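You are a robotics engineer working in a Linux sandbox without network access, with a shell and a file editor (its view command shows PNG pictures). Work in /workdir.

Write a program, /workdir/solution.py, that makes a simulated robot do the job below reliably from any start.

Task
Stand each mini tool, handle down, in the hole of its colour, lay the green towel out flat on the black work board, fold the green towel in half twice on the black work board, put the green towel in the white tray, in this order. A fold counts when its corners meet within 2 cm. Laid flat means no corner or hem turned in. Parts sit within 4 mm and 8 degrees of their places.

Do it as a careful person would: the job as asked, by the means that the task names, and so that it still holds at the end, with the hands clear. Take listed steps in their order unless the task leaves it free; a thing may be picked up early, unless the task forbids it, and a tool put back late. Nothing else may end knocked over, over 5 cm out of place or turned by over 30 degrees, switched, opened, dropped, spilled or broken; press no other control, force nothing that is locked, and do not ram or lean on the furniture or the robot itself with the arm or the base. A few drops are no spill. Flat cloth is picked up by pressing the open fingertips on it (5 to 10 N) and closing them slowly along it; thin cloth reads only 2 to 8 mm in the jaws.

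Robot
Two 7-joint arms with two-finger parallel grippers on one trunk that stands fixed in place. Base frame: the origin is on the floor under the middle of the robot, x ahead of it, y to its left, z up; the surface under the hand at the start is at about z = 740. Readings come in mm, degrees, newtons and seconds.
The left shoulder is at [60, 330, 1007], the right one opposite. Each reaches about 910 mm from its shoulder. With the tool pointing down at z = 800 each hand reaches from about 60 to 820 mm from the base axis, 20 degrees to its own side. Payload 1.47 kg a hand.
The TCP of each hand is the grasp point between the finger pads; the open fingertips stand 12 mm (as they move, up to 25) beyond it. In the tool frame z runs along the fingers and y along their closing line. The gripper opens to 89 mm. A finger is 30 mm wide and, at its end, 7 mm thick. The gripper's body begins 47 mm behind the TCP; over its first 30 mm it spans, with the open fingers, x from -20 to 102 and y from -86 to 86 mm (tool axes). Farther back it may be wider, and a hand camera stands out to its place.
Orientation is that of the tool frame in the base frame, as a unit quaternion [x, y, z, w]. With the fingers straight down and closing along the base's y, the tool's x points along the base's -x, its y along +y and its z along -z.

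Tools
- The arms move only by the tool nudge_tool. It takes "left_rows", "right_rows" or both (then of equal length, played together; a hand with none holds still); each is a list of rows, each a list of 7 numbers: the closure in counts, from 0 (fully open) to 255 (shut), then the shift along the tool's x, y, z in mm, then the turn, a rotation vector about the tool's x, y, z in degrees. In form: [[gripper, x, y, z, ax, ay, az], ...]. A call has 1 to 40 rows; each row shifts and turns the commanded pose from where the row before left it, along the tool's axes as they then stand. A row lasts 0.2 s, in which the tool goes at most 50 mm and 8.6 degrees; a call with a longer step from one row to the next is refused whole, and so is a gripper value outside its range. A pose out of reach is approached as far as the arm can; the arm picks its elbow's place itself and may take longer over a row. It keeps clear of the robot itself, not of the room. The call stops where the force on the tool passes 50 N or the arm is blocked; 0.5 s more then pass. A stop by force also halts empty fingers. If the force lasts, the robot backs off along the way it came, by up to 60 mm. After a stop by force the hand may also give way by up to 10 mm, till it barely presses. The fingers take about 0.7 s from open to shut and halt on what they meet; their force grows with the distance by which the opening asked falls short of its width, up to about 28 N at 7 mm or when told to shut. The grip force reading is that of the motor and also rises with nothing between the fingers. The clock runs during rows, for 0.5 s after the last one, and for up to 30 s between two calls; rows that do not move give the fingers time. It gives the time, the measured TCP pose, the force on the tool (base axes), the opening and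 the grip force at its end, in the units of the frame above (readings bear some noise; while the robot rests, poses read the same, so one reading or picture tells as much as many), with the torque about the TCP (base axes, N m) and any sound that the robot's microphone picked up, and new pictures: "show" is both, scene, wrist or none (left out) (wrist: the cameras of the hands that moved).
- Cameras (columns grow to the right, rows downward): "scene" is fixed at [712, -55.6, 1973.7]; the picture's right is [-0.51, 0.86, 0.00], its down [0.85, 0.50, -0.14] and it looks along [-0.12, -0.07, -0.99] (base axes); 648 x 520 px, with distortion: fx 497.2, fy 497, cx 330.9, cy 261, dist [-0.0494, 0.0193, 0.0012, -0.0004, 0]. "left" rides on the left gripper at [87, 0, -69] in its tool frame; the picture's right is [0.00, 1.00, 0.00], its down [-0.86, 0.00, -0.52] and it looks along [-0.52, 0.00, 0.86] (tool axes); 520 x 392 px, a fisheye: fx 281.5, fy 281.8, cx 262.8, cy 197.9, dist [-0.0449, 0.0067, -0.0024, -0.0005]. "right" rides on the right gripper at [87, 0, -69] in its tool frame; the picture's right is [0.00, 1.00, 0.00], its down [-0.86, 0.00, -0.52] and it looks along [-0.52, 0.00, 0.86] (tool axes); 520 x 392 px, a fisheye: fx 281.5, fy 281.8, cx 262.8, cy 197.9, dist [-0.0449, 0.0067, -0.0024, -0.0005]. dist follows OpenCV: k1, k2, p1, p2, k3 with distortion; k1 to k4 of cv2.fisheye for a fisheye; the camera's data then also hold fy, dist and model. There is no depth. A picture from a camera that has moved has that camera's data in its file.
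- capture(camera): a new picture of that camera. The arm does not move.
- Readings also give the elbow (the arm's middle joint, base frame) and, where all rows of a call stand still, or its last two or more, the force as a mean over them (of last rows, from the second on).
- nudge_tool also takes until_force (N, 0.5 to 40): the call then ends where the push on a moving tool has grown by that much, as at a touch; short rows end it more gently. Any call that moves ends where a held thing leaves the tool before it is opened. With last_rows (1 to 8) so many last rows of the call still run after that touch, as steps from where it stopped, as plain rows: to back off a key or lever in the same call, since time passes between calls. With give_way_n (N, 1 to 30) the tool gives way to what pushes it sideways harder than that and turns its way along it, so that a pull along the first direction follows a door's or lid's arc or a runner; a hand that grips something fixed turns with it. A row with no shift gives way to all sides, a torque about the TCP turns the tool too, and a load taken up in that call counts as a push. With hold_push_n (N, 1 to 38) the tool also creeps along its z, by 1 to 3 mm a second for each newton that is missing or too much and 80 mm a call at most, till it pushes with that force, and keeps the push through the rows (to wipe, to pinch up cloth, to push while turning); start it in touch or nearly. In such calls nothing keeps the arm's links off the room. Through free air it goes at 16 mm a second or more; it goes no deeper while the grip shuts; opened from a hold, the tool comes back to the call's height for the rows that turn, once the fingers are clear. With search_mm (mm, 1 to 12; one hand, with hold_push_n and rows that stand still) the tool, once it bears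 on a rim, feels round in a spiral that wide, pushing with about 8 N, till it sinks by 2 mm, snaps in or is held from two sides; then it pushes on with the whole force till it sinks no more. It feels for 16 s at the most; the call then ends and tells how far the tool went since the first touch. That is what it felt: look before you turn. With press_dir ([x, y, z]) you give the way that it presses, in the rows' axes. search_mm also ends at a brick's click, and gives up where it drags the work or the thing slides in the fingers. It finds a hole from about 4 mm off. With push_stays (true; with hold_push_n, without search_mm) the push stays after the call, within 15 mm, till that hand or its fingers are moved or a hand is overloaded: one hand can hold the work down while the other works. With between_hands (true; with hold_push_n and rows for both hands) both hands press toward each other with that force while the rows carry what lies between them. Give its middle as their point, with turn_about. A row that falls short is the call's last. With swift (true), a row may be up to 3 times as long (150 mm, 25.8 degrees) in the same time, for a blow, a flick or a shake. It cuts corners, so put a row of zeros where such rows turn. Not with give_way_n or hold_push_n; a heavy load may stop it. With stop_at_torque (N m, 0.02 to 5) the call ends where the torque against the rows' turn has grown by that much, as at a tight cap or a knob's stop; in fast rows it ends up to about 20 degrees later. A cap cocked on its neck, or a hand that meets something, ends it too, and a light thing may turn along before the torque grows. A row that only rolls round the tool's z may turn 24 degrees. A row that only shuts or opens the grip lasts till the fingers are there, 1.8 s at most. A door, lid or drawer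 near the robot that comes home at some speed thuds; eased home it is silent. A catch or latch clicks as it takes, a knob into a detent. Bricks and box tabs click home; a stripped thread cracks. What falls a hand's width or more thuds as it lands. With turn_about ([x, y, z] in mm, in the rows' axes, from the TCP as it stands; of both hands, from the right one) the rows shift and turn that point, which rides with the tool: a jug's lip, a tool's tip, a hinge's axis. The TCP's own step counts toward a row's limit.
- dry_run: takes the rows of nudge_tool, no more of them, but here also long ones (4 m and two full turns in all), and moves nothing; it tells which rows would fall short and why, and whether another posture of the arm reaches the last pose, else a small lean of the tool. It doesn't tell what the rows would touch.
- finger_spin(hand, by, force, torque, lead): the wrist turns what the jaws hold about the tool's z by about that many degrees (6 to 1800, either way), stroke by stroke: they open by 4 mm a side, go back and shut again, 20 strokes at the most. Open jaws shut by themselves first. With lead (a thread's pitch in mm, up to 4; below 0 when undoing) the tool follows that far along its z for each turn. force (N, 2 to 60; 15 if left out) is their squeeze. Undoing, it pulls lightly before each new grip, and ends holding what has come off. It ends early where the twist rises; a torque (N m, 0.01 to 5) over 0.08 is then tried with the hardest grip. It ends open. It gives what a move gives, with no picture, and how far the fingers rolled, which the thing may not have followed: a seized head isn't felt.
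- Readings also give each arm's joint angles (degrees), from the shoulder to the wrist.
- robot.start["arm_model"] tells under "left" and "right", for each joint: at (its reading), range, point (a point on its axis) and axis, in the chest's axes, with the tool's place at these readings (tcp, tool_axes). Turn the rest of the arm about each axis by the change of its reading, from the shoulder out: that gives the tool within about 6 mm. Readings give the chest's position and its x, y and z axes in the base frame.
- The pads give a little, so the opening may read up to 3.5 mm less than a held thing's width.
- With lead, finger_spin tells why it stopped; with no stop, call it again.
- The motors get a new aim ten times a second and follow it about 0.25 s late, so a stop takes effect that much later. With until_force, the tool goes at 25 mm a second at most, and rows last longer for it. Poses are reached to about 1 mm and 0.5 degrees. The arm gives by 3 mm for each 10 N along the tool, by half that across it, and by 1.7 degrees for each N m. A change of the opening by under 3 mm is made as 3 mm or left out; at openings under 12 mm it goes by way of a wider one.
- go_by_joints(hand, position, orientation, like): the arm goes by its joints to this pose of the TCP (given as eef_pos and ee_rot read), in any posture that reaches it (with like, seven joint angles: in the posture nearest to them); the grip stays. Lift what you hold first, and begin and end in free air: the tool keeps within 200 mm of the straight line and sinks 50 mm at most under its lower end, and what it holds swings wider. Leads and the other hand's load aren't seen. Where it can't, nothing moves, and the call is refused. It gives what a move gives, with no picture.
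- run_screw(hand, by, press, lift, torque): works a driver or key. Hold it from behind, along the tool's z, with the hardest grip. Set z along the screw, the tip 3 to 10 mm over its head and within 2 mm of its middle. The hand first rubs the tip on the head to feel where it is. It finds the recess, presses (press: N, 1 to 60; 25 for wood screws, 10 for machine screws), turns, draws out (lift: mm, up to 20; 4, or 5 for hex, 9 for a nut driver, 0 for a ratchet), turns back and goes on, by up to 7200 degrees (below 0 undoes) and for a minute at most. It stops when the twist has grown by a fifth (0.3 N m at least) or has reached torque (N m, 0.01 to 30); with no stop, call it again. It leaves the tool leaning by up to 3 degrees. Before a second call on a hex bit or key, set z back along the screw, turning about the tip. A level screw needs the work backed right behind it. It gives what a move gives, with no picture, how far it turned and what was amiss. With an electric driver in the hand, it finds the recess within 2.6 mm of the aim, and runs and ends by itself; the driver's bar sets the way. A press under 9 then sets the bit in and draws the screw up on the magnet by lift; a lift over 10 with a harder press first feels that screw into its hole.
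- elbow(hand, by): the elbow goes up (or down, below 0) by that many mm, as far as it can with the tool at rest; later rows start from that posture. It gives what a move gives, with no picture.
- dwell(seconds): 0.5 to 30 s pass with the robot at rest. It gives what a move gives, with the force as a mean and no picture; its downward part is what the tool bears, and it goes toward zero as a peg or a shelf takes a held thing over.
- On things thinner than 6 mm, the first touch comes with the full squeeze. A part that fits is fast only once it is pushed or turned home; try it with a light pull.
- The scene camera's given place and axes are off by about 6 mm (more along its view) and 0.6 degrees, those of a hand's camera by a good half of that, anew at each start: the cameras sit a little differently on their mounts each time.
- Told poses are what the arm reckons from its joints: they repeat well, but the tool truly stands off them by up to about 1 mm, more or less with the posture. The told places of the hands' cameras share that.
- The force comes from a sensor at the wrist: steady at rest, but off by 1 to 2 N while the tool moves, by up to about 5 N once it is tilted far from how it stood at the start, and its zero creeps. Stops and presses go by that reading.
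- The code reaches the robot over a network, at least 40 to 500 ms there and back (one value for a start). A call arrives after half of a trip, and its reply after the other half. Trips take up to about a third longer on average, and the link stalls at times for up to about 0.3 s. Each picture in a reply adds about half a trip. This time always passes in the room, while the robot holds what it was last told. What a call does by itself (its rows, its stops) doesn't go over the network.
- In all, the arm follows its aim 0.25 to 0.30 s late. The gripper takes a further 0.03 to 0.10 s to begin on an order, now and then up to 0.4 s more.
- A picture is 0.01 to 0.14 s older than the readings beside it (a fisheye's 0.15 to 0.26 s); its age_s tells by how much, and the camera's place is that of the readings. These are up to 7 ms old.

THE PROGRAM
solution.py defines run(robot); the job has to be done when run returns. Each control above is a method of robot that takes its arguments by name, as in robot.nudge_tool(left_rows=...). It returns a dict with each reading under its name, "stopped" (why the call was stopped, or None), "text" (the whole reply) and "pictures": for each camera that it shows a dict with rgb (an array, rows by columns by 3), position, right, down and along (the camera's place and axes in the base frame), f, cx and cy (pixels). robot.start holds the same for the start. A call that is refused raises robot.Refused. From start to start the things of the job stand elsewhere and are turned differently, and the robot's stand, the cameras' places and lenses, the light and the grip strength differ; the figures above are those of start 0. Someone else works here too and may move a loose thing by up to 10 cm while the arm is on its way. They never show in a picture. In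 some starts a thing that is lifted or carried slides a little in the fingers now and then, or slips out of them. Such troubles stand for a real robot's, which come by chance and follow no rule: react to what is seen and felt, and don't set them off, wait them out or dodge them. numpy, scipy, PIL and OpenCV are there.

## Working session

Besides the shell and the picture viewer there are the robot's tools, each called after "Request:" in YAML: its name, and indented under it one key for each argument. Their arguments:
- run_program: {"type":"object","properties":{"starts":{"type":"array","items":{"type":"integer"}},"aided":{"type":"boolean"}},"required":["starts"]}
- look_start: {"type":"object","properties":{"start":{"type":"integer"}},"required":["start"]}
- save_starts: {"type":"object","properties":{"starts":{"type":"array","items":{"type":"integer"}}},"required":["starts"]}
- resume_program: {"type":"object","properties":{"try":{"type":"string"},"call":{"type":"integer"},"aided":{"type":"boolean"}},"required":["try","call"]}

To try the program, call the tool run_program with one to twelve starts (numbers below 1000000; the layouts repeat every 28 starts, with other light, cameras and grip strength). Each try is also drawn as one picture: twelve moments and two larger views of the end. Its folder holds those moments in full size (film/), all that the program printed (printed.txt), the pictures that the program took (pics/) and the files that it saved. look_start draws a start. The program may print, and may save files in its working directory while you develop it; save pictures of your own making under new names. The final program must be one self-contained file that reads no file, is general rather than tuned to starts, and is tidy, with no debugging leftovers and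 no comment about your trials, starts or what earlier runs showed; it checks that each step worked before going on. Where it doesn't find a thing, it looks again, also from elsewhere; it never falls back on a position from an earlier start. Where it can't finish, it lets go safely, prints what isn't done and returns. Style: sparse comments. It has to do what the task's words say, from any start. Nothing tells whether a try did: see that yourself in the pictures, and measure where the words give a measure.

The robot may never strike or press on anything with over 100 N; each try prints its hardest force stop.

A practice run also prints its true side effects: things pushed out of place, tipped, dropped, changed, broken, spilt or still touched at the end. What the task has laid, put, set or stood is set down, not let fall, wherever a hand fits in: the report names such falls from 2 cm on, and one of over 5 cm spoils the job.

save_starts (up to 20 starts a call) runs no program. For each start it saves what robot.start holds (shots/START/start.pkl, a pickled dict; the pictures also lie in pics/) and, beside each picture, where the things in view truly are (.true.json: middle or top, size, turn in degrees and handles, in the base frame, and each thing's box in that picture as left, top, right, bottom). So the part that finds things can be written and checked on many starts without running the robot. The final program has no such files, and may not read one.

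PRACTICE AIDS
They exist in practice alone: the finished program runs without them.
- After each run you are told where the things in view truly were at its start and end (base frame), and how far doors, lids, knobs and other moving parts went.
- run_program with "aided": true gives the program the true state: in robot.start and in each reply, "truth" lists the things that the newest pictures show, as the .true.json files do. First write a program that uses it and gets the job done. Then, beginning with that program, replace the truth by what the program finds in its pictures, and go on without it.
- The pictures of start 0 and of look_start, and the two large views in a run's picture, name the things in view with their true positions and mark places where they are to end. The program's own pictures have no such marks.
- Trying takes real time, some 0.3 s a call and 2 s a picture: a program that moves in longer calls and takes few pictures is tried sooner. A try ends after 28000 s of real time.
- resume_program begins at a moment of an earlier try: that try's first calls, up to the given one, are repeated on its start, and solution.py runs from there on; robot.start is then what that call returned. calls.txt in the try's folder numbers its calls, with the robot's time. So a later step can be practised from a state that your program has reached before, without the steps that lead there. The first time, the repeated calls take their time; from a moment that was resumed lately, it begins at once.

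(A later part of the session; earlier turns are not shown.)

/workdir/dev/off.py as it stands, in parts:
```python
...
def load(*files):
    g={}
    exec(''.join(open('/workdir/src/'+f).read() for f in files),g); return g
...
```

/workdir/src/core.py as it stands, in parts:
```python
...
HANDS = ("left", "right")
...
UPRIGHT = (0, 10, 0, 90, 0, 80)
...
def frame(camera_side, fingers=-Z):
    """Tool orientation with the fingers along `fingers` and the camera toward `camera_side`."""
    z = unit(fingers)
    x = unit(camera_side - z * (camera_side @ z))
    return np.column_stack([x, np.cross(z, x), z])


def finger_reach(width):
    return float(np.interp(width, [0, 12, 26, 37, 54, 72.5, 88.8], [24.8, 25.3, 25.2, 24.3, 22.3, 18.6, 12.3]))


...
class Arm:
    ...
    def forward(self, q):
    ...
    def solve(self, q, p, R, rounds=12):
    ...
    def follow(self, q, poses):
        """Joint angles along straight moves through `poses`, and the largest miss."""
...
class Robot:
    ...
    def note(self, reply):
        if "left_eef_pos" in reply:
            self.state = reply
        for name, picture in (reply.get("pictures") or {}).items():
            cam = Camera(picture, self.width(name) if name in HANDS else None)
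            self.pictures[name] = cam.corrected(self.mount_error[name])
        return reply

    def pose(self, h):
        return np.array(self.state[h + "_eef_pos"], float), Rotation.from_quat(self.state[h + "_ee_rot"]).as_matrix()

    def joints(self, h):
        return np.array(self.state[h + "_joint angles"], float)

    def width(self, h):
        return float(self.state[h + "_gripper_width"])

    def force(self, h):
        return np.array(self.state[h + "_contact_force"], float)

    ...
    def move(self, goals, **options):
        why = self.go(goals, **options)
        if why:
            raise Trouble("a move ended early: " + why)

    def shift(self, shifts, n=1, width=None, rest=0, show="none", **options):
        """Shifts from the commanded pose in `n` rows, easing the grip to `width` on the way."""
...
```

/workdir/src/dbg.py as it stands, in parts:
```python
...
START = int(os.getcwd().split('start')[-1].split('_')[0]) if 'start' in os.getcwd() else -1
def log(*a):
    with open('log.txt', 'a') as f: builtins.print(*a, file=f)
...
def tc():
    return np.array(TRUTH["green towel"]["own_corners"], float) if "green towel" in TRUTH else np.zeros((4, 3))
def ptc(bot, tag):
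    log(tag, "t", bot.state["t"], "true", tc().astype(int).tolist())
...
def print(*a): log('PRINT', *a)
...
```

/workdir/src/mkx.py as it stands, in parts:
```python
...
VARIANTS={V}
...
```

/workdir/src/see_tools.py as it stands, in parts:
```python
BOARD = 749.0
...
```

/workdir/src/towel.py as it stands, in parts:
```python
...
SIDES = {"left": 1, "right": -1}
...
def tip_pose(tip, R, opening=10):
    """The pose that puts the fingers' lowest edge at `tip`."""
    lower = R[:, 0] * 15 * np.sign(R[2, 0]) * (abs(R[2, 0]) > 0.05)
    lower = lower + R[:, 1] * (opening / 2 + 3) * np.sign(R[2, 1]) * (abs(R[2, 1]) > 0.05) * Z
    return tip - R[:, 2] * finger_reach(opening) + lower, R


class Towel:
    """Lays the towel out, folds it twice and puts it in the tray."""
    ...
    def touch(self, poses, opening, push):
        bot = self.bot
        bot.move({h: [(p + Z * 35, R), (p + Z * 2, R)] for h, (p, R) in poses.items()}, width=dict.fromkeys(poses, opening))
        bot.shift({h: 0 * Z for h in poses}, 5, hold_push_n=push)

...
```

```bash
cd /workdir; cat src/towel.py; cat src/x5.py; cat src/mk.sh src/b.sh src/r.sh src/rep.sh
```

```text
PINCH_OPENING = 50
SIDES = {"left": 1, "right": -1}
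ELBOW_OUT = (-30, 45, 45, 90, -40, 70)


def tip_pose(tip, R, opening=10):
    """The pose that puts the fingers' lowest edge at `tip`."""
    lower = R[:, 0] * 15 * np.sign(R[2, 0]) * (abs(R[2, 0]) > 0.05)
    lower = lower + R[:, 1] * (opening / 2 + 3) * np.sign(R[2, 1]) * (abs(R[2, 1]) > 0.05) * Z
    return tip - R[:, 2] * finger_reach(opening) + lower, R


class Towel:
    """Lays the towel out, folds it twice and puts it in the tray."""

    def __init__(self, bot, block):
        self.bot, self.block = bot, block
        self.seen = self.board_edge = self.tray = None

    def look(self, height=430, side=Y, z=BOARD + 2):
        around = self.block.centre - Y * 235 if self.seen is None else self.seen.centre
        for offset in (0 * X, 0 * X, -Y * 150, Y * 120, -X * 150, X * 120):
            target = at_height(around + offset, BOARD)
            cam = self.bot.fly("right", self.bot.viewpoint("right", target, height, side, 13), width=FULL_OPEN)
            seen = find_towel(cam, target, z=z)
            if seen and seen.whole:
                self.seen = seen
                return seen
            around, height = seen.centre - offset if seen else around, min(height + 50, 470)
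        raise Trouble("the towel is not in sight")

    def find_tray(self):
        around = self.seen.centre - Y * 300 if self.tray is None else self.tray[0]
        for offset in (0 * X, 0 * X, -Y * 120, Y * 120, -X * 120):
            target = at_height(around + offset, TRAY_RIM)
            cam = self.bot.fly("right", self.bot.viewpoint("right", target, 380, Y), width=FULL_OPEN)
            tray = find_tray(cam, target)
            if tray and norm(tray[0] - target) < 70:
                self.tray = tray
                return
            around = tray[0] - offset if tray else around
        raise Trouble("the tray is not in sight")

    def leaning(self, h, tips, R, toward, seed=UPRIGHT, most=45):
        """`R` with the fingers tipped `toward` just enough to reach all `tips`."""
        for lean in range(0, most + 1, 3):
            S = turn(np.cross(-Z, toward), lean) @ R
            if all(self.bot.posture(h, tip_pose(tip, S), seed) is not None for tip in tips):
                return S
        return None

    def bring(self, poses, seeds=None, opening=PINCH_OPENING):
        """Brings the hands, one after the other, over the given poses."""
        bot = self.bot
        for h in sorted(poses, reverse=True):
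            seed = (seeds or {}).get(h, UPRIGHT)
            p, R = poses[h]
            high = at_height(p, CRUISE)
            while bot.posture(h, (high, R), seed) is None:
                high = high + unit(flat(bot.arms[h].shoulder - high)) * 20
            bot.fly(h, (high, R), seed, look=False)
        bot.move({h: [(p + Z * 120, R)] for h, (p, R) in poses.items()}, width=dict.fromkeys(poses, opening))

    def touch(self, poses, opening, push):
        bot = self.bot
        bot.move({h: [(p + Z * 35, R), (p + Z * 2, R)] for h, (p, R) in poses.items()}, width=dict.fromkeys(poses, opening))
        bot.shift({h: 0 * Z for h in poses}, 5, hold_push_n=push)

    def slide(self, centre, u):
        """Presses on the leading part of the flat towel and slides it to a new place."""
        bot, now = self.bot, self.seen
        Rz = turn(Z, heading(u) - heading(now.u))
        ahead = (centre - now.centre) @ now.u
        poses, goals = {}, {}
        for h in V['hands'] if ahead > 0 else HANDS:
            for x in range(V['x' + h[0]] if ahead > 0 else -V['xb'], -170, -15):
                tip = now.centre + now.u * x + now.v * SIDES[h] * (125 if len(V['hands']) > 1 or ahead < 0 else 0)
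                while self.block.clearance(tip) < 62:
                    tip = tip - now.v * 4
                goal = centre + Rz @ (tip - now.centre)
                R = self.leaning(h, [tip + Z * 120, goal + Z * 80], frame(-SIDES[h] * Y), X, most=33)
                if R is not None:
                    poses[h], goals[h] = tip_pose(tip, R), goal - tip
                    break
        self.bring(poses, opening=8)
        self.touch(poses, 8, V['push'])
        n = math.ceil(max(norm(shift) for shift in goals.values()) / V['sv'])
        bot.shift({h: flat(shift) for h, shift in goals.items()}, n, rest=1, hold_push_n=V['push'])
        bot.shift({h: Z * 90 for h in poses}, 3)
        self.clear_left()

    def clear_left(self):
        p, R = self.bot.pose("left")
        if p[1] < self.block.centre[1]:
            away = (np.array([400, self.block.centre[1] + 40, CRUISE]), frame(-Y))
            self.bot.move({"left": [(at_height(p + unit(flat(away[0] - p)) * 20, 935), R), away]})

    def pinch_spots(self, seen):
        return {"left": seen.centre + seen.v * 124 + seen.u * V['b1'], "right": seen.centre - seen.v * 134 + seen.u * V['b1']}

    def is_flat(self, seen):
        return (abs(seen.lengths - TOWEL[0]).max() < 22 and abs(seen.widths - TOWEL[1]).max() < 18
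                and seen.area > 0.94 * TOWEL.prod())

    def lay_out(self):
        seen = self.look()
        self.board_edge = find_board_edge(self.bot.pictures["right"], seen.centre[1])
        if self.board_edge is None:
            raise Trouble("the work board is not in sight")
        self.find_tray()
        self.lane = min(self.block.holes[:, 1].min() - 217, self.tray[0][1] + 330)
        for _ in range(4):
            on_board = seen.points[:, 0].min() > self.board_edge + 3
            if on_board and min(self.block.clearance(p) for p in seen.points[::5]) > 14:
                break
            self.slide(np.array([self.board_edge + TOWEL[0] / 2 + 16, self.lane, BOARD + 2]), X)
            seen = self.look()
        else:
            raise Trouble("the towel is not on the board")
        if not self.is_flat(seen):
            raise Trouble("the towel is not flat")

    def within_reach(self):
        def reached(spot, v):
            return self.block.clearance(spot) > 60 and self.bot.posture("left", tip_pose(spot + Z * 60, frame(-v))) is not None

        for _ in range(3):
            if reached(self.pinch_spots(self.seen)["left"], self.seen.v):
                return
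            x = self.seen.centre[0]
            while not reached(np.array([x + 12, self.lane + 124, BOARD]), Y) and x > 480:
                x -= 8
            self.slide(np.array([x, self.lane, BOARD + 2]), X)
            self.look()
        raise Trouble("the towel is out of reach")

    def pinch(self, spots, opening=PINCH_OPENING, push=7, rows=8, drift=X * 0.1):
        bot = self.bot
        self.touch({h: tip_pose(p, R, opening) for h, (p, R) in spots.items()}, opening, push)
        bot.shift(dict.fromkeys(spots, drift), rows, width=0, rest=3, hold_push_n=push)
        bot.shift({h: Z * 22 for h in spots}, 2, rest=1, show="wrist")
        if min(bot.width(h) for h in spots) < 1:
            raise Trouble("the pinch is empty")

    def lay(self, ends, d, hang, travel, brush, dip):
        """Sweeps the hanging halves along `d` until they trail, and lays them down with the crease at `ends`."""
        bot = self.bot
        path = [(hang + 12, 0), (hang - dip, brush), (0.45 * hang, brush + 0.52 * (travel - brush)), (22, travel - 12), (7, travel)]
        poses = {h: [tip_pose(tip + Z * up + d * (gone - travel), R if gone else R0) for up, gone in path]
                 for h, (tip, R0, R) in ends.items()}
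        bot.move({h: poses[h][:1] for h in ends}, step=22, look=True)
        self.mark('over')
        bot.move({h: poses[h][1:] for h in ends}, step=V['lv'], look=True)
        self.mark('laid')
        bot.shift({h: d * 8 for h in ends}, 2, width=32)
        bot.move({h: [(bot.pose(h)[0] + d * 22 + Z * 10, bot.pose(h)[1]), (bot.pose(h)[0] + d * 14 + Z * 60, bot.pose(h)[1])]
                  for h in ends}, step=18)

    def stroke(self, spots, shift):
        """Draws the top layer a little way over the one under it."""
        bot = self.bot
        poses = {h: tip_pose(tip, R) for h, (tip, R) in spots.items()}
        bot.move({h: [(p + Z * 55, R)] for h, (p, R) in poses.items()}, width=dict.fromkeys(poses, 8), look=True)
        self.mark('before stroke')
        self.touch(poses, 8, V['sp'])
        bot.shift(dict.fromkeys(poses, shift), math.ceil(norm(shift) / 4), rest=1, hold_push_n=V['sp'])
        bot.shift(dict.fromkeys(poses, Z * 90), 3)

    def mark(self, tag):
        pass

    def first_fold(self):
        bot = self.bot
        self.within_reach()
        seen = self.seen
        spots = {h: (tip, frame(-SIDES[h] * seen.v)) for h, tip in self.pinch_spots(seen).items()}
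        self.bring({h: tip_pose(*spot) for h, spot in spots.items()})
        self.pinch(spots)
        self.mark('up')
        bot.move({h: [tip_pose(tip + Z * 205 - X * 70, R)] for h, (tip, R) in spots.items()}, step=20)
        span, ends = norm(spots["left"][0] - spots["right"][0]), {}
        for h in HANDS:
            tip, R = np.array([self.board_edge + 210, self.lane - 5 + SIDES[h] * span / 2, BOARD + 1]), frame(-SIDES[h] * Y)
            ends[h] = (tip, R, self.leaning(h, [tip + X * 22 + Z * 90], R, X))
        self.lay(ends, X, 186, V['T1'], V['B1'], V['dip1'])
        if V['d1']:
            self.stroke({h: (tip - X * V['k1'] - Y * SIDES[h] * V['w1'] + Z * 3, R) for h, (tip, R, _) in ends.items()}, X * V['d1'] + Y * V['e1'])
        self.clear_left()
        self.seen.centre = np.array([self.board_edge + 125, self.lane, BOARD])
        self.look(330)

    def second_fold(self):
        bot, seen = self.bot, self.seen
        u, v = seen.u, seen.v
        R = {"left": turn(v, -V['lean2']) @ frame(-u), "right": frame(u)}
        middle = (seen.corners[0] + seen.corners[1]) / 2 + u * 100
        hem, roll = seen.edge(middle, -u), seen.edge(middle, u)
        self.bring({"left": tip_pose(hem - Z * 30, R["left"]), "right": tip_pose(roll, R["right"])}, {"right": ELBOW_OUT})
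        bot.move({h: [bot.pose(h)] for h in HANDS}, look=True)
        close = find_towel(bot.pictures["left"], hem, 200)
        hem = close.edge(hem + u * 30, -u, 28) if close else hem
        close = find_towel(bot.pictures["right"], roll, 200, BOARD + 5)
        roll = at_height(close.edge(roll - u * 30, u, 28), BOARD + 2) if close else roll
        spots = {"left": (hem + u * V['in1'] + v * V['b2'], R["left"]), "right": (roll - u * V['in2'] + v * V['b3'], R["right"])}
        self.spots = spots
        self.mark('once')
        self.pinch(spots)
        self.mark('up')
        bot.move({h: [tip_pose(tip + Z * 142, S)] for h, (tip, S) in spots.items()}, step=20)
        span, Rz, ends = (spots["right"][0] - spots["left"][0]) @ u, turn(Z, -heading(u)), {}
        for h, x in (("left", 0), ("right", span)):
            tip = np.array([self.board_edge + 30 + x, self.lane + 150 - V['T2'], BOARD + 2])
            ends[h] = (tip, Rz @ R[h], self.leaning(h, [tip - Y * 22 + Z * 90], Rz @ R[h], -Y))
        self.lay(ends, -Y, 125, V['T2'], V['B2'], V['dip2'])
        if V['d2']:
            tip, _, R = ends["left"]
            self.stroke({"left": (tip + Y * V['k2'] + X * V['w2'] + Z * 6, R)}, -Y * V['d2'])
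        self.clear_left()
        self.seen.centre = np.array([self.board_edge + 125, self.lane - 40, BOARD])
        self.look(300, z=BOARD + 5)

    def into_tray(self):
        bot = self.bot
        self.find_tray()
        seen = self.look(300, z=BOARD + 5)
        edge = at_height(seen.edge((seen.corners[1] + seen.corners[2]) / 2 + seen.v * 40, -seen.v, 20), BOARD + 5)
        R = turn(seen.u, 5) @ frame(seen.u)
        spot = edge + seen.v * 18
        self.bring({"right": tip_pose(spot, R)}, opening=56)
        self.pinch({"right": (spot - Z * 2.7, R)}, 56, 8, 12, seen.v * 24)
        self.mark('up')
        centre, u = at_height(self.tray[0], TRAY_FLOOR), self.tray[1]
        v, R, p = np.cross(Z, u), frame(u), bot.pose("right")[0]
        start = centre + v * ((p - centre) @ v - 40)
        path = [at_height((p + start) / 2, BOARD + 50), at_height(start, BOARD + V['H']), at_height(centre + v * 60, BOARD + V['H']),
                centre + Z * 60 - v * 10, centre + Z * 30 - v * 42, centre + Z * 12 - v * 50]
        bot.move({"right": [tip_pose(tip, R) for tip in path]}, step=16)
        bot.shift({"right": -v * 4}, 2, width=36)
        p = bot.pose("right")[0]
        bot.move({"right": [(p - v * 14 + Z * 22, R), (p - v * 20 + Z * 90, R)]}, step=18)
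        self.seen.centre = centre
        self.look(330, z=TRAY_FLOOR + 5)

V = dict(hands=HANDS, xl=90, xr=120, xb=110, push=4, sv=10, b1=2, lv=18, T1=290, B1=130, dip1=30, lean2=20, in1=5, in2=18, b2=2, b3=0, T2=240, B2=130, dip2=28, H=62, tools=0, sp=3, d1=12, e1=0, k1=70, w1=20, d2=12, k2=70, w2=20)
def run(robot):
    V.update(VARIANTS[START]); log(VARIANTS[START])
    bot = Robot(robot); tools = Tools(bot)
    try:
        tools.run() if V['tools'] else tools.survey()
    except Trouble:
        import traceback; log(traceback.format_exc()[-500:]); park(bot, 'left')
    T = Towel(bot, tools.block)
    T.lay_out(); T.first_fold(); T.second_fold(); T.into_tray()
cd /workdir/src; python3 mkx.py v.json core.py dbg.py see_tools.py tools.py dbg_tools.py see_towel.py towel.py dbg_towel.py x5.py
#!/bin/bash
# b.sh xfile start 'json'
cd /workdir/src; echo "{\"$2\": $3}" > v.json; python3 mkx.py v.json core.py dbg.py see_tools.py tools.py see_towel.py towel.py dbg_towel.py $1 >/dev/null
#!/bin/bash
cd /workdir; for r in "$@"; do cat runs/${r}_start*/log.txt | sed -E "s/p\[[^]]*\] F\[[^]]*\] //g; s/'//g; s/ +/ /g; s/, 7[0-9][0-9]\]/]/g; s/ true//" | grep -vE "^ File|Traceback"; done
#!/bin/bash
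cd /workdir; date; for d in runs/$1_start*; do echo "== ${d#runs/}"; grep -hE "${2:-^\{|GAP|stopped|Error|Trouble|raised|protr|Refused}" $d/log.txt | sed -E "s/p\[[^]]*\] F\[[^]]*\] //g; s/'//g; s/hem \[.*protrusion/protr/; s/ +/ /g; s/ real [0-9]+//" | tr '\n' ';' ; echo; done
```

```bash
cd /workdir; cat src/see_towel.py; cat src/dbg.py src/dbg_towel.py; cat src/x9.py; cat src/x1.py
```

```text
TOWEL = np.array([423.0, 300.0])
TRAY_HALF, TRAY_RIM, TRAY_FLOOR = np.array([140.0, 110.0]), BOARD + 30, BOARD + 4


def green(rgb):
    """Over 1 on green cloth, passing 1 at its edge."""
    r, g, b = np.moveaxis(cv2.GaussianBlur(rgb.astype(np.float32), (0, 0), 0.8), -1, 0)
    over_red, over_blue = (g - r) / (g + r + 10), (g - b) / (g + b + 10)
    hue = (over_red + 0.6 * over_blue > 0.085) & (over_red > -0.005) & (over_blue > 0.05)
    chroma = np.where(hue, g - 0.62 * r - 0.38 * b, 0)
    return chroma / (0.45 * cv2.dilate(chroma, np.ones((5, 5), np.uint8)) + 1)


class Outline:
    """A towel's edge. `u` runs away from the robot; corners: near left, near right, far right, far left."""

    def __init__(self, points, area, whole):
        self.points, self.area, self.whole = points, area, whole
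        angle = cv2.minAreaRect(points[:, :2].astype(np.float32))[2]
        u = turn(Z, (angle + 45) % 90 - 45) @ X
        v = np.cross(Z, u)
        c = self.corners = np.array([points[np.argmax(points @ d)] for d in (v - u, -u - v, u - v, u + v)])
        self.u = unit(c[2] + c[3] - c[0] - c[1] + np.cross(c[0] + c[3] - c[1] - c[2], Z))
        self.v = np.cross(Z, self.u)
        self.centre = c.mean(0)
        self.lengths = np.array([(c[3] - c[0]) @ self.u, (c[2] - c[1]) @ self.u])
        self.widths = np.array([(c[0] - c[1]) @ self.v, (c[3] - c[2]) @ self.v])

    def edge(self, start, direction, half=25):
        """Where the line from `start` leaves the cloth."""
        offsets = self.points - start
        along = offsets[(abs(offsets @ np.cross(Z, direction)) < half) & (offsets @ direction > 0)] @ direction
        if not len(along):
            raise Trouble("the towel's edge is not in sight")
        return start + direction * np.median(along)


def find_towel(cam, around, half=420, z=BOARD + 2):
    grid = Grid(at_height(around, z), half, half, 1)
    seen = cam.sees(grid.points)
    mask = ((cam.sample(grid.points, green(cam.rgb)) > 1) & seen).astype(np.uint8)
    count, labels, stats, _ = cv2.connectedComponentsWithStats(cv2.morphologyEx(mask, cv2.MORPH_OPEN, np.ones((9, 9))))
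    if count < 2 or stats[1:, 4].max() < 4000:
        return None
    mask &= cv2.dilate((labels == 1 + stats[1:, 4].argmax()).astype(np.uint8), np.ones((13, 13)))
    cells = max(cv2.findContours(mask, cv2.RETR_EXTERNAL, cv2.CHAIN_APPROX_NONE)[0], key=cv2.contourArea)
    free = cv2.erode(seen.astype(np.uint8), np.ones((5, 5)), borderValue=0)[cells[:, 0, 1], cells[:, 0, 0]]
    return Outline(grid.point(cells[:, 0]), cv2.contourArea(cells), free.mean() > 0.99)


def find_board_edge(cam, y):
    """The x at which the light table gives way to the dark board, or None."""
    grid = Grid([480, y, BOARD], 130, 400, 2)
    light = np.log(cam.sample(grid.points).astype(np.float32).min(-1) + 10)
    bare = cam.sees(grid.points) & (cam.sample(grid.points, green(cam.rgb)) < 0.3)
    profile = (np.clip(light[:-3] - light[3:], 0, 0.7) * bare[:-3] * bare[3:]).sum(1)
    if profile.max() < 15:
        return None
    rows = np.arange(len(profile))
    near = abs(rows - profile.argmax()) < 4
    return float(grid.point([0, np.average(rows[near], weights=profile[near] ** 2) + 1.5])[0])


def find_tray(cam, around, half=330):
    """The tray's middle and the direction of its long side, or None."""
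    best = (0, None, None)
    for angle in range(-42, 43, 3):
        grid = Grid(at_height(around, TRAY_RIM), half, half, 2, turn(Z, angle) @ X)
        light = np.log(cam.sample(grid.points).astype(np.float32).min(-1) + 10)
        seen = cam.sees(grid.points)
        a, b = (TRAY_HALF / grid.step).astype(int)
        sides = []
        for axis, offset, length in ((0, a, b), (1, b, a)):
            rise = np.clip(np.roll(light, -2, axis) - np.roll(light, 2, axis), -0.6, 0.6)
            rise = cv2.blur(rise * seen, (2 * length - 15, 1) if axis == 0 else (1, 2 * length - 15))
            sides += [np.roll(rise, offset, axis), -np.roll(rise, -offset, axis)]
        _, score, _, cell = cv2.minMaxLoc(cv2.GaussianBlur(np.mean(sides, axis=0), (0, 0), 1))
        if score > best[0]:
            best = (score, grid.point(cell), grid.u)
    return best[1:] if best[0] > 0.27 else None


import os, pickle, time, builtins
np.set_printoptions(precision=1, suppress=True, linewidth=170)
TRUTH = {}
START = int(os.getcwd().split('start')[-1].split('_')[0]) if 'start' in os.getcwd() else -1
def log(*a):
    with open('log.txt', 'a') as f: builtins.print(*a, file=f)
_note = Robot.note
def _note2(self, reply):
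    for t in reply.get("truth") or []:
        if "centre" in t: TRUTH[t["name"]] = t
    if reply.get("stopped") and 'changed by as' not in reply["stopped"]: log("   stopped:", reply["stopped"][:90])
    for l in reply.get("text", "").split("\n"):
        if any(w in l for w in ("out of reach", "sound", "heard", "clear of", "thud")): log("   TEXT t", reply.get("t"), l[:170])
    return _note(self, reply)
Robot.note = _note2
def tc():
    return np.array(TRUTH["green towel"]["own_corners"], float) if "green towel" in TRUTH else np.zeros((4, 3))
def ptc(bot, tag):
    log(tag, "t", bot.state["t"], "true", tc().astype(int).tolist())
def sh(bot, tag, hands=HANDS):
    log(tag, " | ".join("%s p%s F%s w%.1f g%.0f" % (h[0], bot.pose(h)[0], bot.force(h), bot.width(h), bot.state[h + "_grasp_force"]) for h in hands))
def dump(name, obj):
    pickle.dump(obj, open(name + ".pkl", "wb"))

def print(*a): log('PRINT', *a)
def wrap(cls, name, after=None, before=None):
    f = getattr(cls, name)
    def g(self, *a, **k):
        if before: before(self, *a, **k)
        r = f(self, *a, **k)
        if after: after(self, r, *a, **k)
        return r
    setattr(cls, name, g)
T0 = time.time()

def gaps():
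    t = tc(); f = lambda a, b: (t[a] - t[b])[:2].astype(int).tolist()
    return 'fold1 %s %s fold2 %s %s' % (f(3, 0), f(2, 1), f(1, 0), f(2, 3))
def _mark(s, tag):
    if tag == 'up': sh(s.bot, '  raised')
    if tag == 'once': t = tc(); log('  SPOT left-mid0', (s.spots['left'][0] - (t[0] + t[1]) / 2)[:2], 'left-mid3', (s.spots['left'][0] - (t[3] + t[2]) / 2)[:2], 'right', (s.spots['right'][0] - t.mean(0))[:2])
    ptc(s.bot, '  ' + tag)
Towel.mark = _mark
def _lk(s, r, *a, **k):
    t = tc(); log('  look t', s.bot.state['t'], 'centre', r.centre[:2], 'yaw %.1f' % heading(r.u), r.lengths, r.widths, 'area %.3f' % (r.area / TOWEL.prod()), 'true', t[:, :2].astype(int).tolist(), 'err', (r.centre - t.mean(0))[:2])
wrap(Towel, 'look', _lk)
wrap(Towel, 'find_tray', lambda s, r: log('  tray', s.tray[0][:2], '%.0f' % heading(s.tray[1]), 'true', TRUTH.get('white tray', {}).get('centre'), 'edge', s.board_edge))
wrap(Towel, 'slide', None, lambda s, c, u: log(' SLIDE', (c - s.seen.centre)[:2], 'turn %.0f' % -heading(s.seen.u), 'to', c[:2]))
wrap(Towel, 'first_fold', lambda s, r: log('GAP1', gaps().split('fold2')[0], 'real', int(time.time() - T0)))
wrap(Towel, 'second_fold', lambda s, r: log('GAP2', gaps()))
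wrap(Towel, 'into_tray', lambda s, r: log('GAP3', gaps(), 't', s.bot.state['t'], 'real', int(time.time() - T0)))

V = dict(lv=18, lean=45, T=240, B=120, dip=28, low=6, edge=445, lane=-139, rel=20)
def run(robot):
    V.update(VARIANTS[START]); log(VARIANTS[START])
    bot = Robot(robot); T = Towel(bot, None); ptc(bot, 'begin'); bot.asked = dict(left=0, right=0)
    now = {h: bot.pose(h) for h in HANDS}
    tips = {h: p + R[:, 2] * 25 for h, (p, R) in now.items()}
    def at(up, y, lean):
        out = {}
        for h, (p, R) in now.items():
            S = turn(X, -lean) @ R
            out[h] = (np.array([tips[h][0], y, tips[h][2] - 22 + up]) - S[:, 2] * 25, S)
        return out
    def go(path, tag, **k):
        bot.move({h: [at(*a)[h] for a in path] for h in HANDS}, look=True, **k); T.mark(tag)
    y0, y1 = tips['left'][1], V['lane'] + 75
    go([(142, y0, 0)], 'hang', step=20)
    go([(137, y1 - V['T'], 12)], 'over', step=22)
    L = V['lean']
    go([(125 - V['dip'], y1 - V['T'] + V['B'], L * .5), (56, y1 - (V['T'] - V['B']) * .48, L * .8), (22, y1 - 14, L), (V['low'] + 7 * math.sin(math.radians(L)), y1, L)], 'laid', step=V['lv'])
    sh(bot, 'pose')
    bot.shift({h: Z * V['rel'] / 2 * math.sin(math.radians(L)) + Y * 2 for h in HANDS}, 2, width=V['rel'], rest=1)
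    bot.move({h: [(bot.pose(h)[0] + Y * 30 + Z * 8, bot.pose(h)[1]), (bot.pose(h)[0] + Y * 30 + Z * 80, bot.pose(h)[1])] for h in HANDS}, step=15, look=True)
    log('GAP2', gaps())


BOARD = 749.
def green(rgb):
    r, g, b = np.moveaxis(cv2.GaussianBlur(rgb.astype(np.float32), (0, 0), 0.8), -1, 0)
    over_red, over_blue = (g - r) / (g + r + 10), (g - b) / (g + b + 10)
    hue = (over_red + 0.6 * over_blue > 0.085) & (over_red > -0.005) & (over_blue > 0.05)
    chroma = np.where(hue, g - 0.62 * r - 0.38 * b, 0)
    return chroma / (0.45 * cv2.dilate(chroma, np.ones((5, 5), np.uint8)) + 1)

def outline(cam, centre, half=(380, 300), z=BOARD + 1):
    grid = Grid(at_height(centre, z), *half, 1.0)
    mask = (cam.sample(grid.points, green(cam.rgb)) > 1).astype(np.uint8)
    mask = cv2.morphologyEx(mask, cv2.MORPH_OPEN, np.ones((3, 3), np.uint8))
    cs = cv2.findContours(mask, cv2.RETR_EXTERNAL, cv2.CHAIN_APPROX_NONE)[0]
    return grid.point(max(cs, key=cv2.contourArea)[:, 0])

def box_corners(P):
    a = cv2.minAreaRect(P[:, :2].astype(np.float32))[2]
    a = (a + 45) % 90 - 45
    u = turn(Z, a) @ X; v = np.cross(Z, u)
    return np.array([P[np.argmax(P @ d)] for d in (v - u, -u - v, u - v, u + v)]), u, v

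def tcp_for(tip, R, w=10):
    return tip - R[:, 2] * finger_reach(w) + Z * 15 * abs(R[2, 0]), R

def posture(bot, h, pose, seed=None):
    A = bot.arms[h]; best = None
    for q7 in (-120, 0, 120):
        tr, e = A.follow(np.array([0, 10, 0, 90, 0, 80, q7], float) if seed is None else np.array(seed, float), [pose])
        q = tr[-1]; c = e * 100 + abs(q[6]) + abs(q[2]) + abs(q[4])
        if best is None or c < best[0]: best = (c, q)
    bot.by_joints(h, pose, best[1])

def eye_pose(target, height, side, lean=16):
    R = frame(side, turn(np.cross(-Z, side), lean) @ -Z)
    return at_height(target, target[2] + height) - R @ [87, 0, -69], R

def edge_pinch(bot, spots, w, out, tilt, push=7, anchor=True):
    # spots: hand -> (edge point, inward, R)
    poses = {}
    for h, (edge, d, R) in spots.items():
        R = turn(np.cross(d, Z), tilt) @ R
        poses[h] = tcp_for(edge + d * (w / 2 - out), R, w)
    bot.go({h: [(p + Z * 35, R), (p + Z * (3 + w / 2 * math.sin(math.radians(tilt))), R)] for h, (p, R) in poses.items()}, width={h: w for h in spots})
    bot.shift({h: 0 * Z for h in spots}, 5, hold_push_n=push)
    bot.shift({h: s[1] * (w - 6) / 2 * (1 if anchor else .01) for h, s in spots.items()}, 8, width=0, rest=3, hold_push_n=push)
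    sh(bot, 'pinched', list(spots))
    bot.shift({h: Z * 25 for h in spots}, 2, show='wrist')
    sh(bot, 'raised', list(spots))

def release(bot, hands, d, mode):
    if mode == 0:
        bot.shift({h: d * .1 for h in hands}, 2, width=36)
        bot.shift({h: d * 10 + Z * 70 for h in hands}, 4, show='wrist')
    else:
        bot.shift({h: d * 15 for h in hands}, 3, width=36)
        bot.go({h: [(bot.pose(h)[0] + d * 30 + Z * 10, bot.pose(h)[1]), (bot.pose(h)[0] + d * 30 + Z * 70, bot.pose(h)[1])] for h in hands}, step=15, show='wrist')

def run(robot):
    bot = Robot(robot); t0 = time.time(); print(os.getcwd())
    V = VARIANTS[int(np.argmin([norm(np.array(k) - bot.pictures['scene'].pos) for k in KEYS]))]; print(V)
    s = V['s']
    c = box_corners(outline(bot.pictures['scene'], [660, -140 + s]))[0]; mid = c.mean(0)
    posture(bot, 'left', (np.array([520, 130 + s, 1000.]), frame(-Y)))
    posture(bot, 'right', eye_pose(mid, 440, Y))
    c, u, v = box_corners(outline(bot.look('right'), mid)); print('seen', c[:, :2].round().tolist()); ptc(bot, 'flat')
    R = {'left': frame(-v), 'right': frame(v)}
    edge = {'left': c[0] - v * 20 + u * 2, 'right': c[1] + v * 20 + u * 2}
    bot.go({h: [(at_height(edge[h] + u * 20, 900), R[h])] for h in HANDS}, show='wrist', width={h: V['w1'] for h in HANDS})
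    for h, sg in zip(HANDS, (1, -1)):
        P = outline(bot.pictures[h], edge[h], (90, 90)); k = P[np.argmax(P @ (sg * v - u))]; print(h, 'corner', k)
        edge[h] = k - sg * v * 20 + u * 1
    edge_pinch(bot, {h: (edge[h], u, R[h]) for h in HANDS}, V['w1'], V['o1'], V['t1'])
    flap = V['w1'] - V['o1'] - 4
    yc = -165 + s; R = {'left': frame(-Y), 'right': frame(Y)}; ys = {'left': yc + 130, 'right': yc - 130}
    xh = 680 - (423 - flap) + 128
    bot.go({h: [tcp_for(np.array([min(edge[h][0] + 20, xh + 60), (ys[h] + edge[h][1]) / 2, BOARD + 130]), R[h]), tcp_for(np.array([xh, ys[h], BOARD + 175]), R[h])] for h in HANDS}, step=20, show='wrist')
    far = {}
    for h, sg in zip(HANDS, (1, -1)):
        P = outline(bot.pictures[h], [xh + 260, ys[h]], (130, 100)); far[h] = P[np.argmax(P @ (sg * Y + X))]
    print('far', far); ptc(bot, 'up')
    v = unit(far['left'] - far['right']); u = np.cross(v, Z); m = (far['left'] + far['right']) / 2
    goals = {}
    for h, sg in zip(HANDS, (1, -1)):
        end = m + sg * v * 130 - u * flap; Rh = frame(-sg * v)
        for lean in range(0, 40, 4):
            Re = turn(v, -lean) @ Rh
            if bot.arms[h].follow(bot.joints(h), [tcp_for(end + u * 55 + Z * 8, Re)])[1] < 2: break
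        print(h, 'lean', lean); Rm = turn(v, -lean / 2) @ Rh
        goals[h] = [tcp_for(end - u * 130 + Z * 135, Rm), tcp_for(end - u * 55 + Z * 65, Re), tcp_for(end - u * 12 + Z * 24, Re), tcp_for(end + Z * 8, Re)]
    bot.go(goals, step=18, show='wrist'); ptc(bot, 'down')
    release(bot, HANDS, u, V['rel']); t = tc(); ptc(bot, 'fold1')
    print('GAP1', t[0] - t[3], t[1] - t[2], 'real', time.time() - t0)

    mid = m - u * 105
    bot.go({'left': [(np.array([450, 60 + s, 1000.]), frame(-Y))], 'right': [eye_pose(mid, 330, Y)]}, show='wrist')
    c, u, v = box_corners(outline(bot.pictures['right'], mid)); print('seen', c[:, :2].round().tolist())
    R = {'left': turn(v, -V['lean2']) @ frame(-u), 'right': frame(u)}
    edge = {'left': c[0] + u * 40, 'right': c[3] - u * 25}
    over = {h: (at_height(edge[h] - v * 15, 900) + u * (-30 if h == 'left' else 20), R[h]) for h in HANDS}
    posture(bot, 'right', over['right'], [-30, 45, 45, 90, -40, 70, 30])
    bot.go({h: [over[h]] for h in HANDS}, show='wrist', width={h: V['w2'] for h in HANDS})
    for h in HANDS:
        P = outline(bot.pictures[h], edge[h], (60, 80)); near = P[abs((P - edge[h]) @ u) < 15]
        edge[h] = edge[h] + v * ((near - edge[h]) @ v).max(); print(h, 'edge', edge[h])
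    edge_pinch(bot, {h: (edge[h], -v, R[h]) for h in HANDS}, V['w2'], 8, V['t2']); ptc(bot, 'raised')
    flap = V['w2'] - 8 - 6; d = -v
    end = {'left': c[1] + u * 40 - d * flap, 'right': c[2] - u * 25 - d * flap}
    bot.go({h: [tcp_for(end[h] - d * 195 + Z * 65, R[h]), tcp_for(end[h] - d * 120 + Z * 110, R[h])] for h in HANDS}, step=18, show='wrist'); ptc(bot, 'up')
    bot.go({h: [tcp_for(end[h] - d * 55 + Z * 70, R[h]), tcp_for(end[h] - d * 12 + Z * 28, R[h]), tcp_for(end[h] + Z * 11, R[h])] for h in HANDS}, step=18, show='wrist'); ptc(bot, 'down')
    release(bot, HANDS, d, V['rel']); t = tc(); ptc(bot, 'fold2')
    print('GAP2', t[0] - t[1], t[3] - t[2], t[0] - t[3], t[1] - t[2], 'real', time.time() - t0)
    mid = (c[1] + c[2]) / 2 + v * 75
    bot.go({'left': [(np.array([400, 100 + s, 1000.]), frame(-X))], 'right': [eye_pose(mid, 280, X)]}, show='wrist')
    c, u, v = box_corners(outline(bot.pictures['right'], mid)); print('seen', c[:, :2].round().tolist())
```

```bash
cd /workdir; sh src/rep.sh 017; ls runs/017_start57; cat runs/017_start57/printed.txt | tail -30
```

```text
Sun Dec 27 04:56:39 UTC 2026
== 017_start56
{s: 0}; raised l w2.4 g27 | r w2.4 g26;GAP1 fold1 [9, -5] [8, -5]; raised l w2.9 g28 | r w2.4 g8;GAP2 fold1 [9, 0] [13, 16] fold2 [33, -29] [37, -13]; raised l w7.9 g0 | r w13.6 g23;GAP3 fold1 [8, 19] [25, 34] fold2 [17, -27] [34, -12] t 238.0;
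== 017_start57
{d1: 18, in1: 8, s: 0}; raised l w2.3 g28 | r w2.3 g28;GAP1 fold1 [8, -4] [3, -4]; raised l w3.0 g28 | r w1.9 g28;GAP2 fold1 [1, 1] [13, 26] fold2 [-6, -53] [6, -28]; raised l w8.4 g0 | r w3.0 g28;GAP3 fold1 [2, 11] [15, 23] fold2 [-7, -19] [6, -7] t 198.1;
== 017_start58
{k1: 140, d2: 0, s: 0}; raised l w2.4 g23 | r w2.4 g24;GAP1 fold1 [8, -4] [3, -4]; raised l w2.4 g27 | r w2.4 g10;GAP2 fold1 [129, 72] [96, -39] fold2 [27, 4] [-6, -107]; raised l w31.6 g0 | r w2.4 g27;GAP3 fold1 [136, 93] [117, 70] fold2 [23, 7] [4, -16] t 213.1;
== 017_start60
{sp: 2, d1: 14, e1: -5, s: 0}; raised l w2.4 g28 | r w2.4 g28;GAP1 fold1 [8, -5] [6, -4]; raised l w2.4 g28 | r w2.4 g10;GAP2 fold1 [139, 96] [154, -55] fold2 [7, -9] [22, -160]; raised l w6.9 g0 | r w2.4 g28;GAP3 fold1 [145, 147] [171, 114] fold2 [10, 3] [36, -30] t 239.3;
== 017_start62
{k1: 40, d1: 14, in1: 8, k2: 45, s: 0}; raised l w2.5 g28 | r w2.5 g25;GAP1 fold1 [8, -4] [5, -4]; raised l w3.1 g28 | r w2.5 g27;GAP2 fold1 [35, -4] [15, 26] fold2 [6, -20] [-14, 10]; raised l w8.1 g0 | r w3.7 g28;GAP3 fold1 [51, 7] [14, 22] fold2 [21, -3] [-16, 12] t 215.6;
== 017_start63
{d1: 15, in1: 7, s: 0}; raise Trouble("the towel is not in sight");<run_path>.Trouble: the towel is not in sight;
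== 017_start64
{d1: 15, in1: 10, lean2: 12, s: 0}; raise Trouble("the towel is not on the board");<run_path>.Trouble: the towel is not on the board;
== 017_start80
{hands: [right], xr: 170, d1: 16, k1: 100, k2: 100, s: 50}; raise Trouble("the towel is not in sight");<run_path>.Trouble: the towel is not in sight;
calls.txt
film
film.png
log.txt
pics
printed.txt
solution.py
```

```bash
cd /workdir; cat dev/off.py; python3 - <<'E'
import json,glob
for s in (1,12,5):
    f=sorted(glob.glob(f'shots/{s}/pics/*scene*.true.json'))[0]
    d=json.load(open(f))
    for t in (d if isinstance(d,list) else d.get('things',d)):
        print(s,{k:v for k,v in t.items() if k not in('box',)} if 'mini' not in t.get('name','') else '')
E
sed -n 36,56p runs/017_start57/calls.txt | cut -c1-150
```

```text
import sys,json,glob,pickle,time,os
import numpy as np, cv2
np.set_printoptions(precision=1,suppress=True,linewidth=170)
def load(*files):
    g={}
    exec(''.join(open('/workdir/src/'+f).read() for f in files),g); return g
def pic(path):
    path=path.replace('.png','')
    j=json.load(open(path+'.json')); j['rgb']=cv2.imread(path+'.png')[...,::-1].copy(); return j
S=json.load(open('/workdir/src/S.json'))
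1 
1 
1 
1 
1 
1 
1 
1 
1 {'name': 'green towel', 'centre': [725.0, -178.0, 750.0], 'corners': [[506.0, -318.0, 752.0], [929.0, -331.0, 750.0], [934.0, -31.0, 750.0], [512.0, -18.0, 750.0]], 'top_z': 752.0, 'own_corners': [[512.0, -18.0, 750.0], [506.0, -318.0, 752.0], [929.0, -331.0, 750.0], [934.0, -31.0, 750.0]], 'lies_open': 1.0}
1 {'name': 'black work board', 'top': [725.0, -135.0, 749.0], 'size': [890.0, 550.0], 'yaw': -90.0}
1 {'name': 'tray', 'top': [625.0, -460.0, 753.0], 'size': [214.0, 274.0], 'yaw': -90.0}
1 {'name': 'tool block', 'centre': [640.0, 93.0, 769.0], 'size': [268.0, 76.0, 40.0], 'yaw': 0.0, 'tilt': 0, 'foot_top_z': [749.0, 789.0]}
1 {'name': 'white tray', 'centre': [625.0, -460.0, 764.0], 'size': [220.0, 280.0, 30.0], 'yaw': -90.0, 'tilt': 0, 'foot_top_z': [749.0, 779.0]}
1 {'name': 'black work board', 'centre': [725.0, -135.0, 744.0], 'size': [900.0, 560.0, 9.0], 'yaw': -90.0, 'tilt': 0, 'foot_top_z': [740.0, 749.0]}
12 
12 
12 
12 
12 
12 
12 
12 
12 {'name': 'green towel', 'centre': [725.0, -255.0, 750.0], 'corners': [[492.0, -370.0, 752.0], [911.0, -429.0, 750.0], [949.0, -132.0, 750.0], [531.0, -73.0, 750.0]], 'top_z': 752.0, 'own_corners': [[531.0, -73.0, 750.0], [492.0, -370.0, 752.0], [911.0, -429.0, 750.0], [949.0, -132.0, 750.0]], 'lies_open': 1.0}
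12 {'name': 'black work board', 'top': [725.0, -235.0, 749.0], 'size': [890.0, 550.0], 'yaw': -90.0}
12 {'name': 'tray', 'top': [625.0, -560.0, 753.0], 'size': [214.0, 274.0], 'yaw': -90.0}
12 {'name': 'tool block', 'centre': [640.0, -7.0, 769.0], 'size': [268.0, 76.0, 40.0], 'yaw': 0.0, 'tilt': 0, 'foot_top_z': [749.0, 789.0]}
12 {'name': 'white tray', 'centre': [625.0, -560.0, 764.0], 'size': [220.0, 280.0, 30.0], 'yaw': -90.0, 'tilt': 0, 'foot_top_z': [749.0, 779.0]}
12 {'name': 'black work board', 'centre': [725.0, -235.0, 744.0], 'size': [900.0, 560.0, 9.0], 'yaw': -90.0, 'tilt': 0, 'foot_top_z': [740.0, 749.0]}
5 
5 
5 
5 
5 
5 
5 
5 
5 {'name': 'green towel', 'centre': [641.0, -12.0, 750.0], 'corners': [[419.0, 132.0, 741.0], [433.0, -167.0, 751.0], [855.0, -150.0, 750.0], [839.0, 150.0, 750.0]], 'top_z': 752.0, 'own_corners': [[419.0, 132.0, 741.0], [433.0, -167.0, 751.0], [855.0, -150.0, 750.0], [839.0, 150.0, 750.0]], 'lies_open': 1.0}
5 {'name': 'black work board', 'top': [725.0, -35.0, 749.0], 'size': [890.0, 550.0], 'yaw': -90.0}
5 {'name': 'tray', 'top': [625.0, -360.0, 753.0], 'size': [214.0, 274.0], 'yaw': -90.0}
36 98.2 s nudge_tool
37 99.4 s nudge_tool
38 101.2 s nudge_tool
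39 103.0 s nudge_tool
40 104.3 s nudge_tool
41 106.0 s nudge_tool
42 107.8 s nudge_tool
43 109.8 s nudge_tool
44 112.9 s nudge_tool
45 115.0 s nudge_tool
46 117.0 s nudge_tool
47 120.4 s go_by_joints
48 121.3 s nudge_tool
49 125.2 s nudge_tool
50 126.6 s nudge_tool
51 128.0 s nudge_tool
52 129.6 s nudge_tool
53 131.3 s nudge_tool
54 136.1 s nudge_tool
55 137.4 s nudge_tool
56 139.6 s nudge_tool
```

View /workdir/runs/017_start57/film.png

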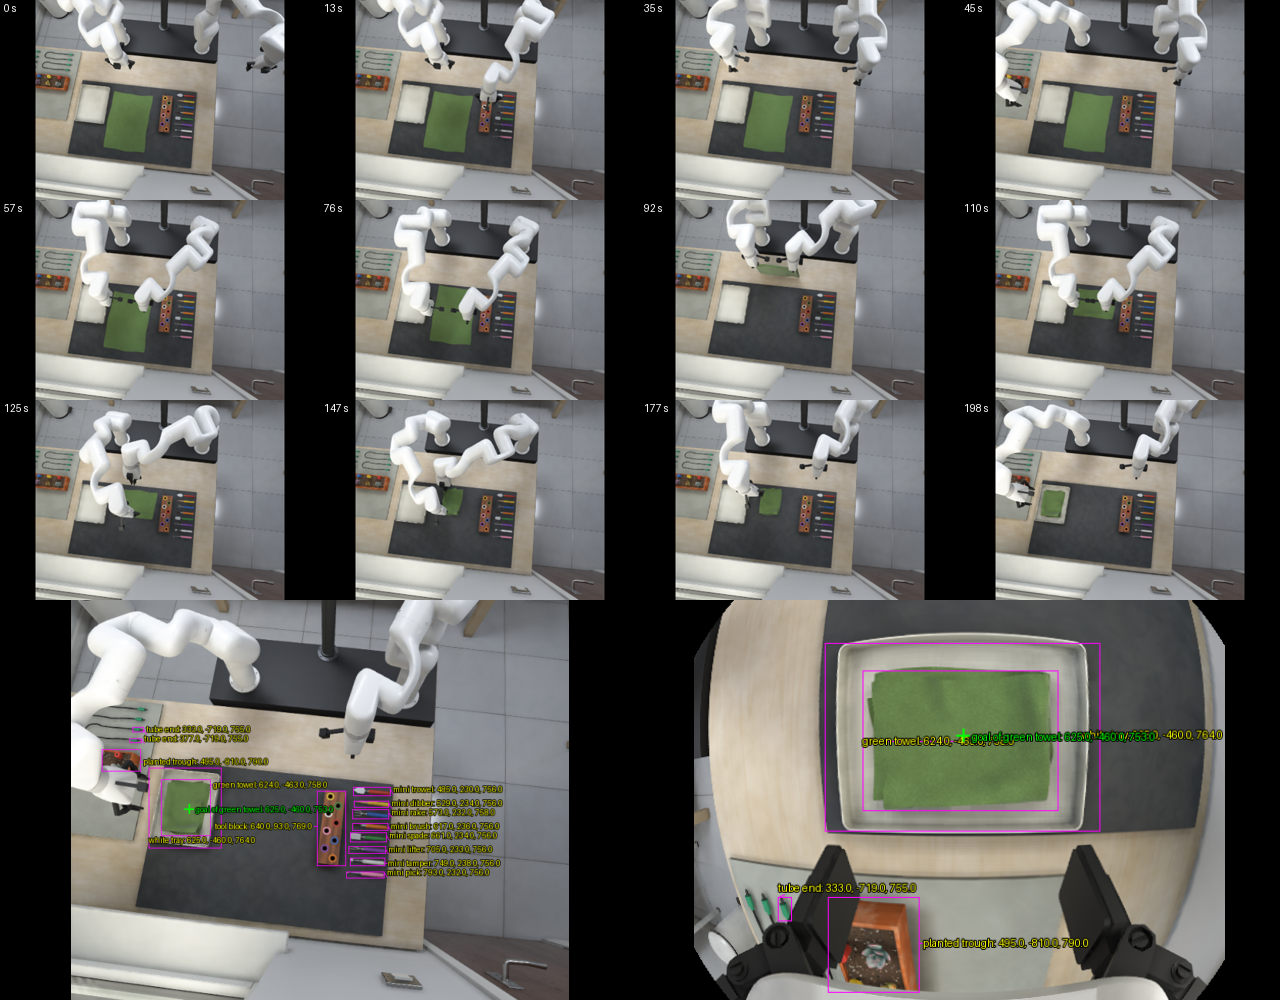

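```bash
cd /workdir; cat > dev/ik_scoop.py <<'E'
from off import *
g=load('core.py'); globals().update({k:v for k,v in g.items() if not k.startswith('__')})
st=pickle.load(open('/workdir/shots/1/start.pkl','rb'))
arms={h:Arm(st,h) for h in HANDS}
print(arms['left'].limits.T)
rng=np.random.default_rng(0)
def sols(h,p,R,n=40):
    A=arms[h]; out=[]
    for _ in range(n):
        q=rng.uniform(np.maximum(A.limits[:,0],-180),np.minimum(A.limits[:,1],180))
        q,e=A.solve(q,p,R,60)
        if e<1: out.append(q)
    return out
for h,ys in (('left',(10,-90,-190,-290)),('right',(10,-140,-290))):
  for y in ys:
    for side in (1,-1):
        e=math.radians(33); z=np.array([math.cos(e),0,-math.sin(e)])
        R=frame(side*Y,z); p=np.array([455,y,775.])
        A=arms[h]
        res=[]
        for q7 in (-150,-60,60,150):
            tr,m=A.follow([*UPRIGHT,q7],[(p,R)])
            if m<1: res.append(tr[-1])
        if res:
            q=min(res,key=lambda q:abs(q[6])); pts=A.forward(q)[2]
            print(h,y,'cam',side,q.round(),'elbow',pts[3].round(),'wrist',pts[5].round())
        else: print(h,y,'cam',side,'none',len(sols(h,p,R)))
E
cd dev; python3 ik_scoop.py
```

```text
[[-170. -111. -170.   44. -170.  -90. -170.]
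 [ 170.  113.  170.  176.  170.  173.  170.]]
left 10 cam 1 [118.  70. -61. 116. 168.  -8.  10.] elbow [ -33.   57. 1082.] wrist [241. -65. 899.]
left 10 cam -1 [   5.   33.   48.  136. -119.   65.   56.] elbow [ 246.  274. 1232.] wrist [282.  53. 962.]
left -90 cam 1 [108.  73. -56.  91. 169. -24.   7.] elbow [  11.   42. 1064.] wrist [ 243. -165.  902.]
left -90 cam -1 [  35.   36.   27.  119. -106.   60.   52.] elbow [ 219.  189. 1215.] wrist [281. -44. 960.]
left -190 cam 1 [ 62.  77.  26.  56.  85. -70.  32.] elbow [ 179.   58. 1028.] wrist [ 226. -254.  876.]
left -190 cam -1 [ 50.  46.  19.  98. -96.  60.  44.] elbow [ 204.  130. 1173.] wrist [ 277. -135.  953.]
left -290 cam 1 [  60.   62.   16.   70.  -87.   62. -149.] elbow [ 188.   78. 1100.] wrist [ 269. -224.  942.]
left -290 cam -1 [ 66.  61.   6.  70. -79.  58.  30.] elbow [ 170.   71. 1104.] wrist [ 269. -224.  941.]
right 10 cam 1 [  13.   33.   42.  133. -116.   63.   56.] elbow [ 238. -252. 1233.] wrist [282. -32. 962.]
right 10 cam -1 [116.  70. -60. 112. 169. -11.   8.] elbow [ -25.  -55. 1080.] wrist [242.  85. 900.]
right -140 cam 1 [  -1.   16.   36.  152. -135.   52.   69.] elbow [ 182. -301. 1277.] wrist [ 287. -167.  969.]
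right -140 cam -1 [  15.   14.   21.  152. -134.   49. -107.] elbow [ 169. -280. 1279.] wrist [ 288. -162.  970.]
right -290 cam 1 [-112.  -64.  130.  166.    1.  -79.  -34.] elbow [ 204.  -87. 1102.] wrist [ 225. -353.  874.]
right -290 cam -1 [  -1.    7.   10.  162. -169.   45.  -94.] elbow [ 145. -323. 1292.] wrist [ 289. -295.  973.]
```

```bash
cd /workdir/src; cat > x10.py <<'E'

V = dict(e=33, w=88.7, over=12, inset=25, adv=12, side=1, edge=445)
def scoop_pose(lip, R, w):
    down = R[:, 1] * -np.sign(R[2, 1])
    return lip - R[:, 2] * finger_reach(w) - down * w / 2, R
def run(robot):
    V.update(VARIANTS[START]); log(VARIANTS[START])
    bot = Robot(robot); T = Towel(bot, None); ptc(bot, 'begin')
    t = tc(); c = t.mean(0); c[0] += 100; c[2] = BOARD + 3
    hem = max(t[0, 0], t[3, 0])
    poses = {h: tip_pose(c - X * 50 + Y * SIDES[h] * 100, frame(-SIDES[h] * Y)) for h in HANDS}
    bot.move({h: [(p + Z * 60, R)] for h, (p, R) in poses.items()}, width=dict.fromkeys(HANDS, 8))
    T.touch(poses, 8, 4)
    bot.shift({h: X * (V['edge'] - V['over'] - hem - 1) for h in HANDS}, 6, rest=1, hold_push_n=4)
    bot.shift({h: Z * 150 for h in HANDS}, 4)
    bot.move({'right': [(np.array([500, -400, 1000.]), bot.pose('right')[1])], 'left': [(np.array([420, 0, 1000.]), bot.pose('left')[1])]}, look=True)
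    ptc(bot, 'slid')
    t = tc(); e = math.radians(V['e']); w = V['w']
    R = frame(V['side'] * Y, X * math.cos(e) - Z * math.sin(e))
    lip = np.array([V['edge'] - 40, min(t[0, 1], t[3, 1]) - V['inset'], 740 + 7 * math.cos(e)])
    p = scoop_pose(lip + Z * 140, R, w)[0]
    bot.note(robot.go_by_joints(hand='left', position=p.tolist(), orientation=Rotation.from_matrix(R).as_quat().tolist(), like=[5, 33, 48, 136, -119, 65, 56 if V['side'] < 0 else -124]))
    log('q', bot.joints('left'))
    def lipnow():
        p, R = bot.pose('left'); w = bot.width('left')
        return p + R[:, 2] * finger_reach(w) + R[:, 1] * -np.sign(R[2, 1]) * w / 2
    def st(tag):
        log(tag, 'lip', lipnow(), 'F', bot.force('left'), 'M', bot.state['left_moment'], 'w', bot.width('left')); ptc(bot, '    ')
    bot.move({'left': [scoop_pose(lip + Z * 25, R, w)]}, width={'left': w}, look=True); st('above')
    bot.shift({'left': -Z * 32}, 16, until_force=3, show='wrist'); st('table')
E
./b.sh x10.py 57 '{}'
```

```text
(no output)
```

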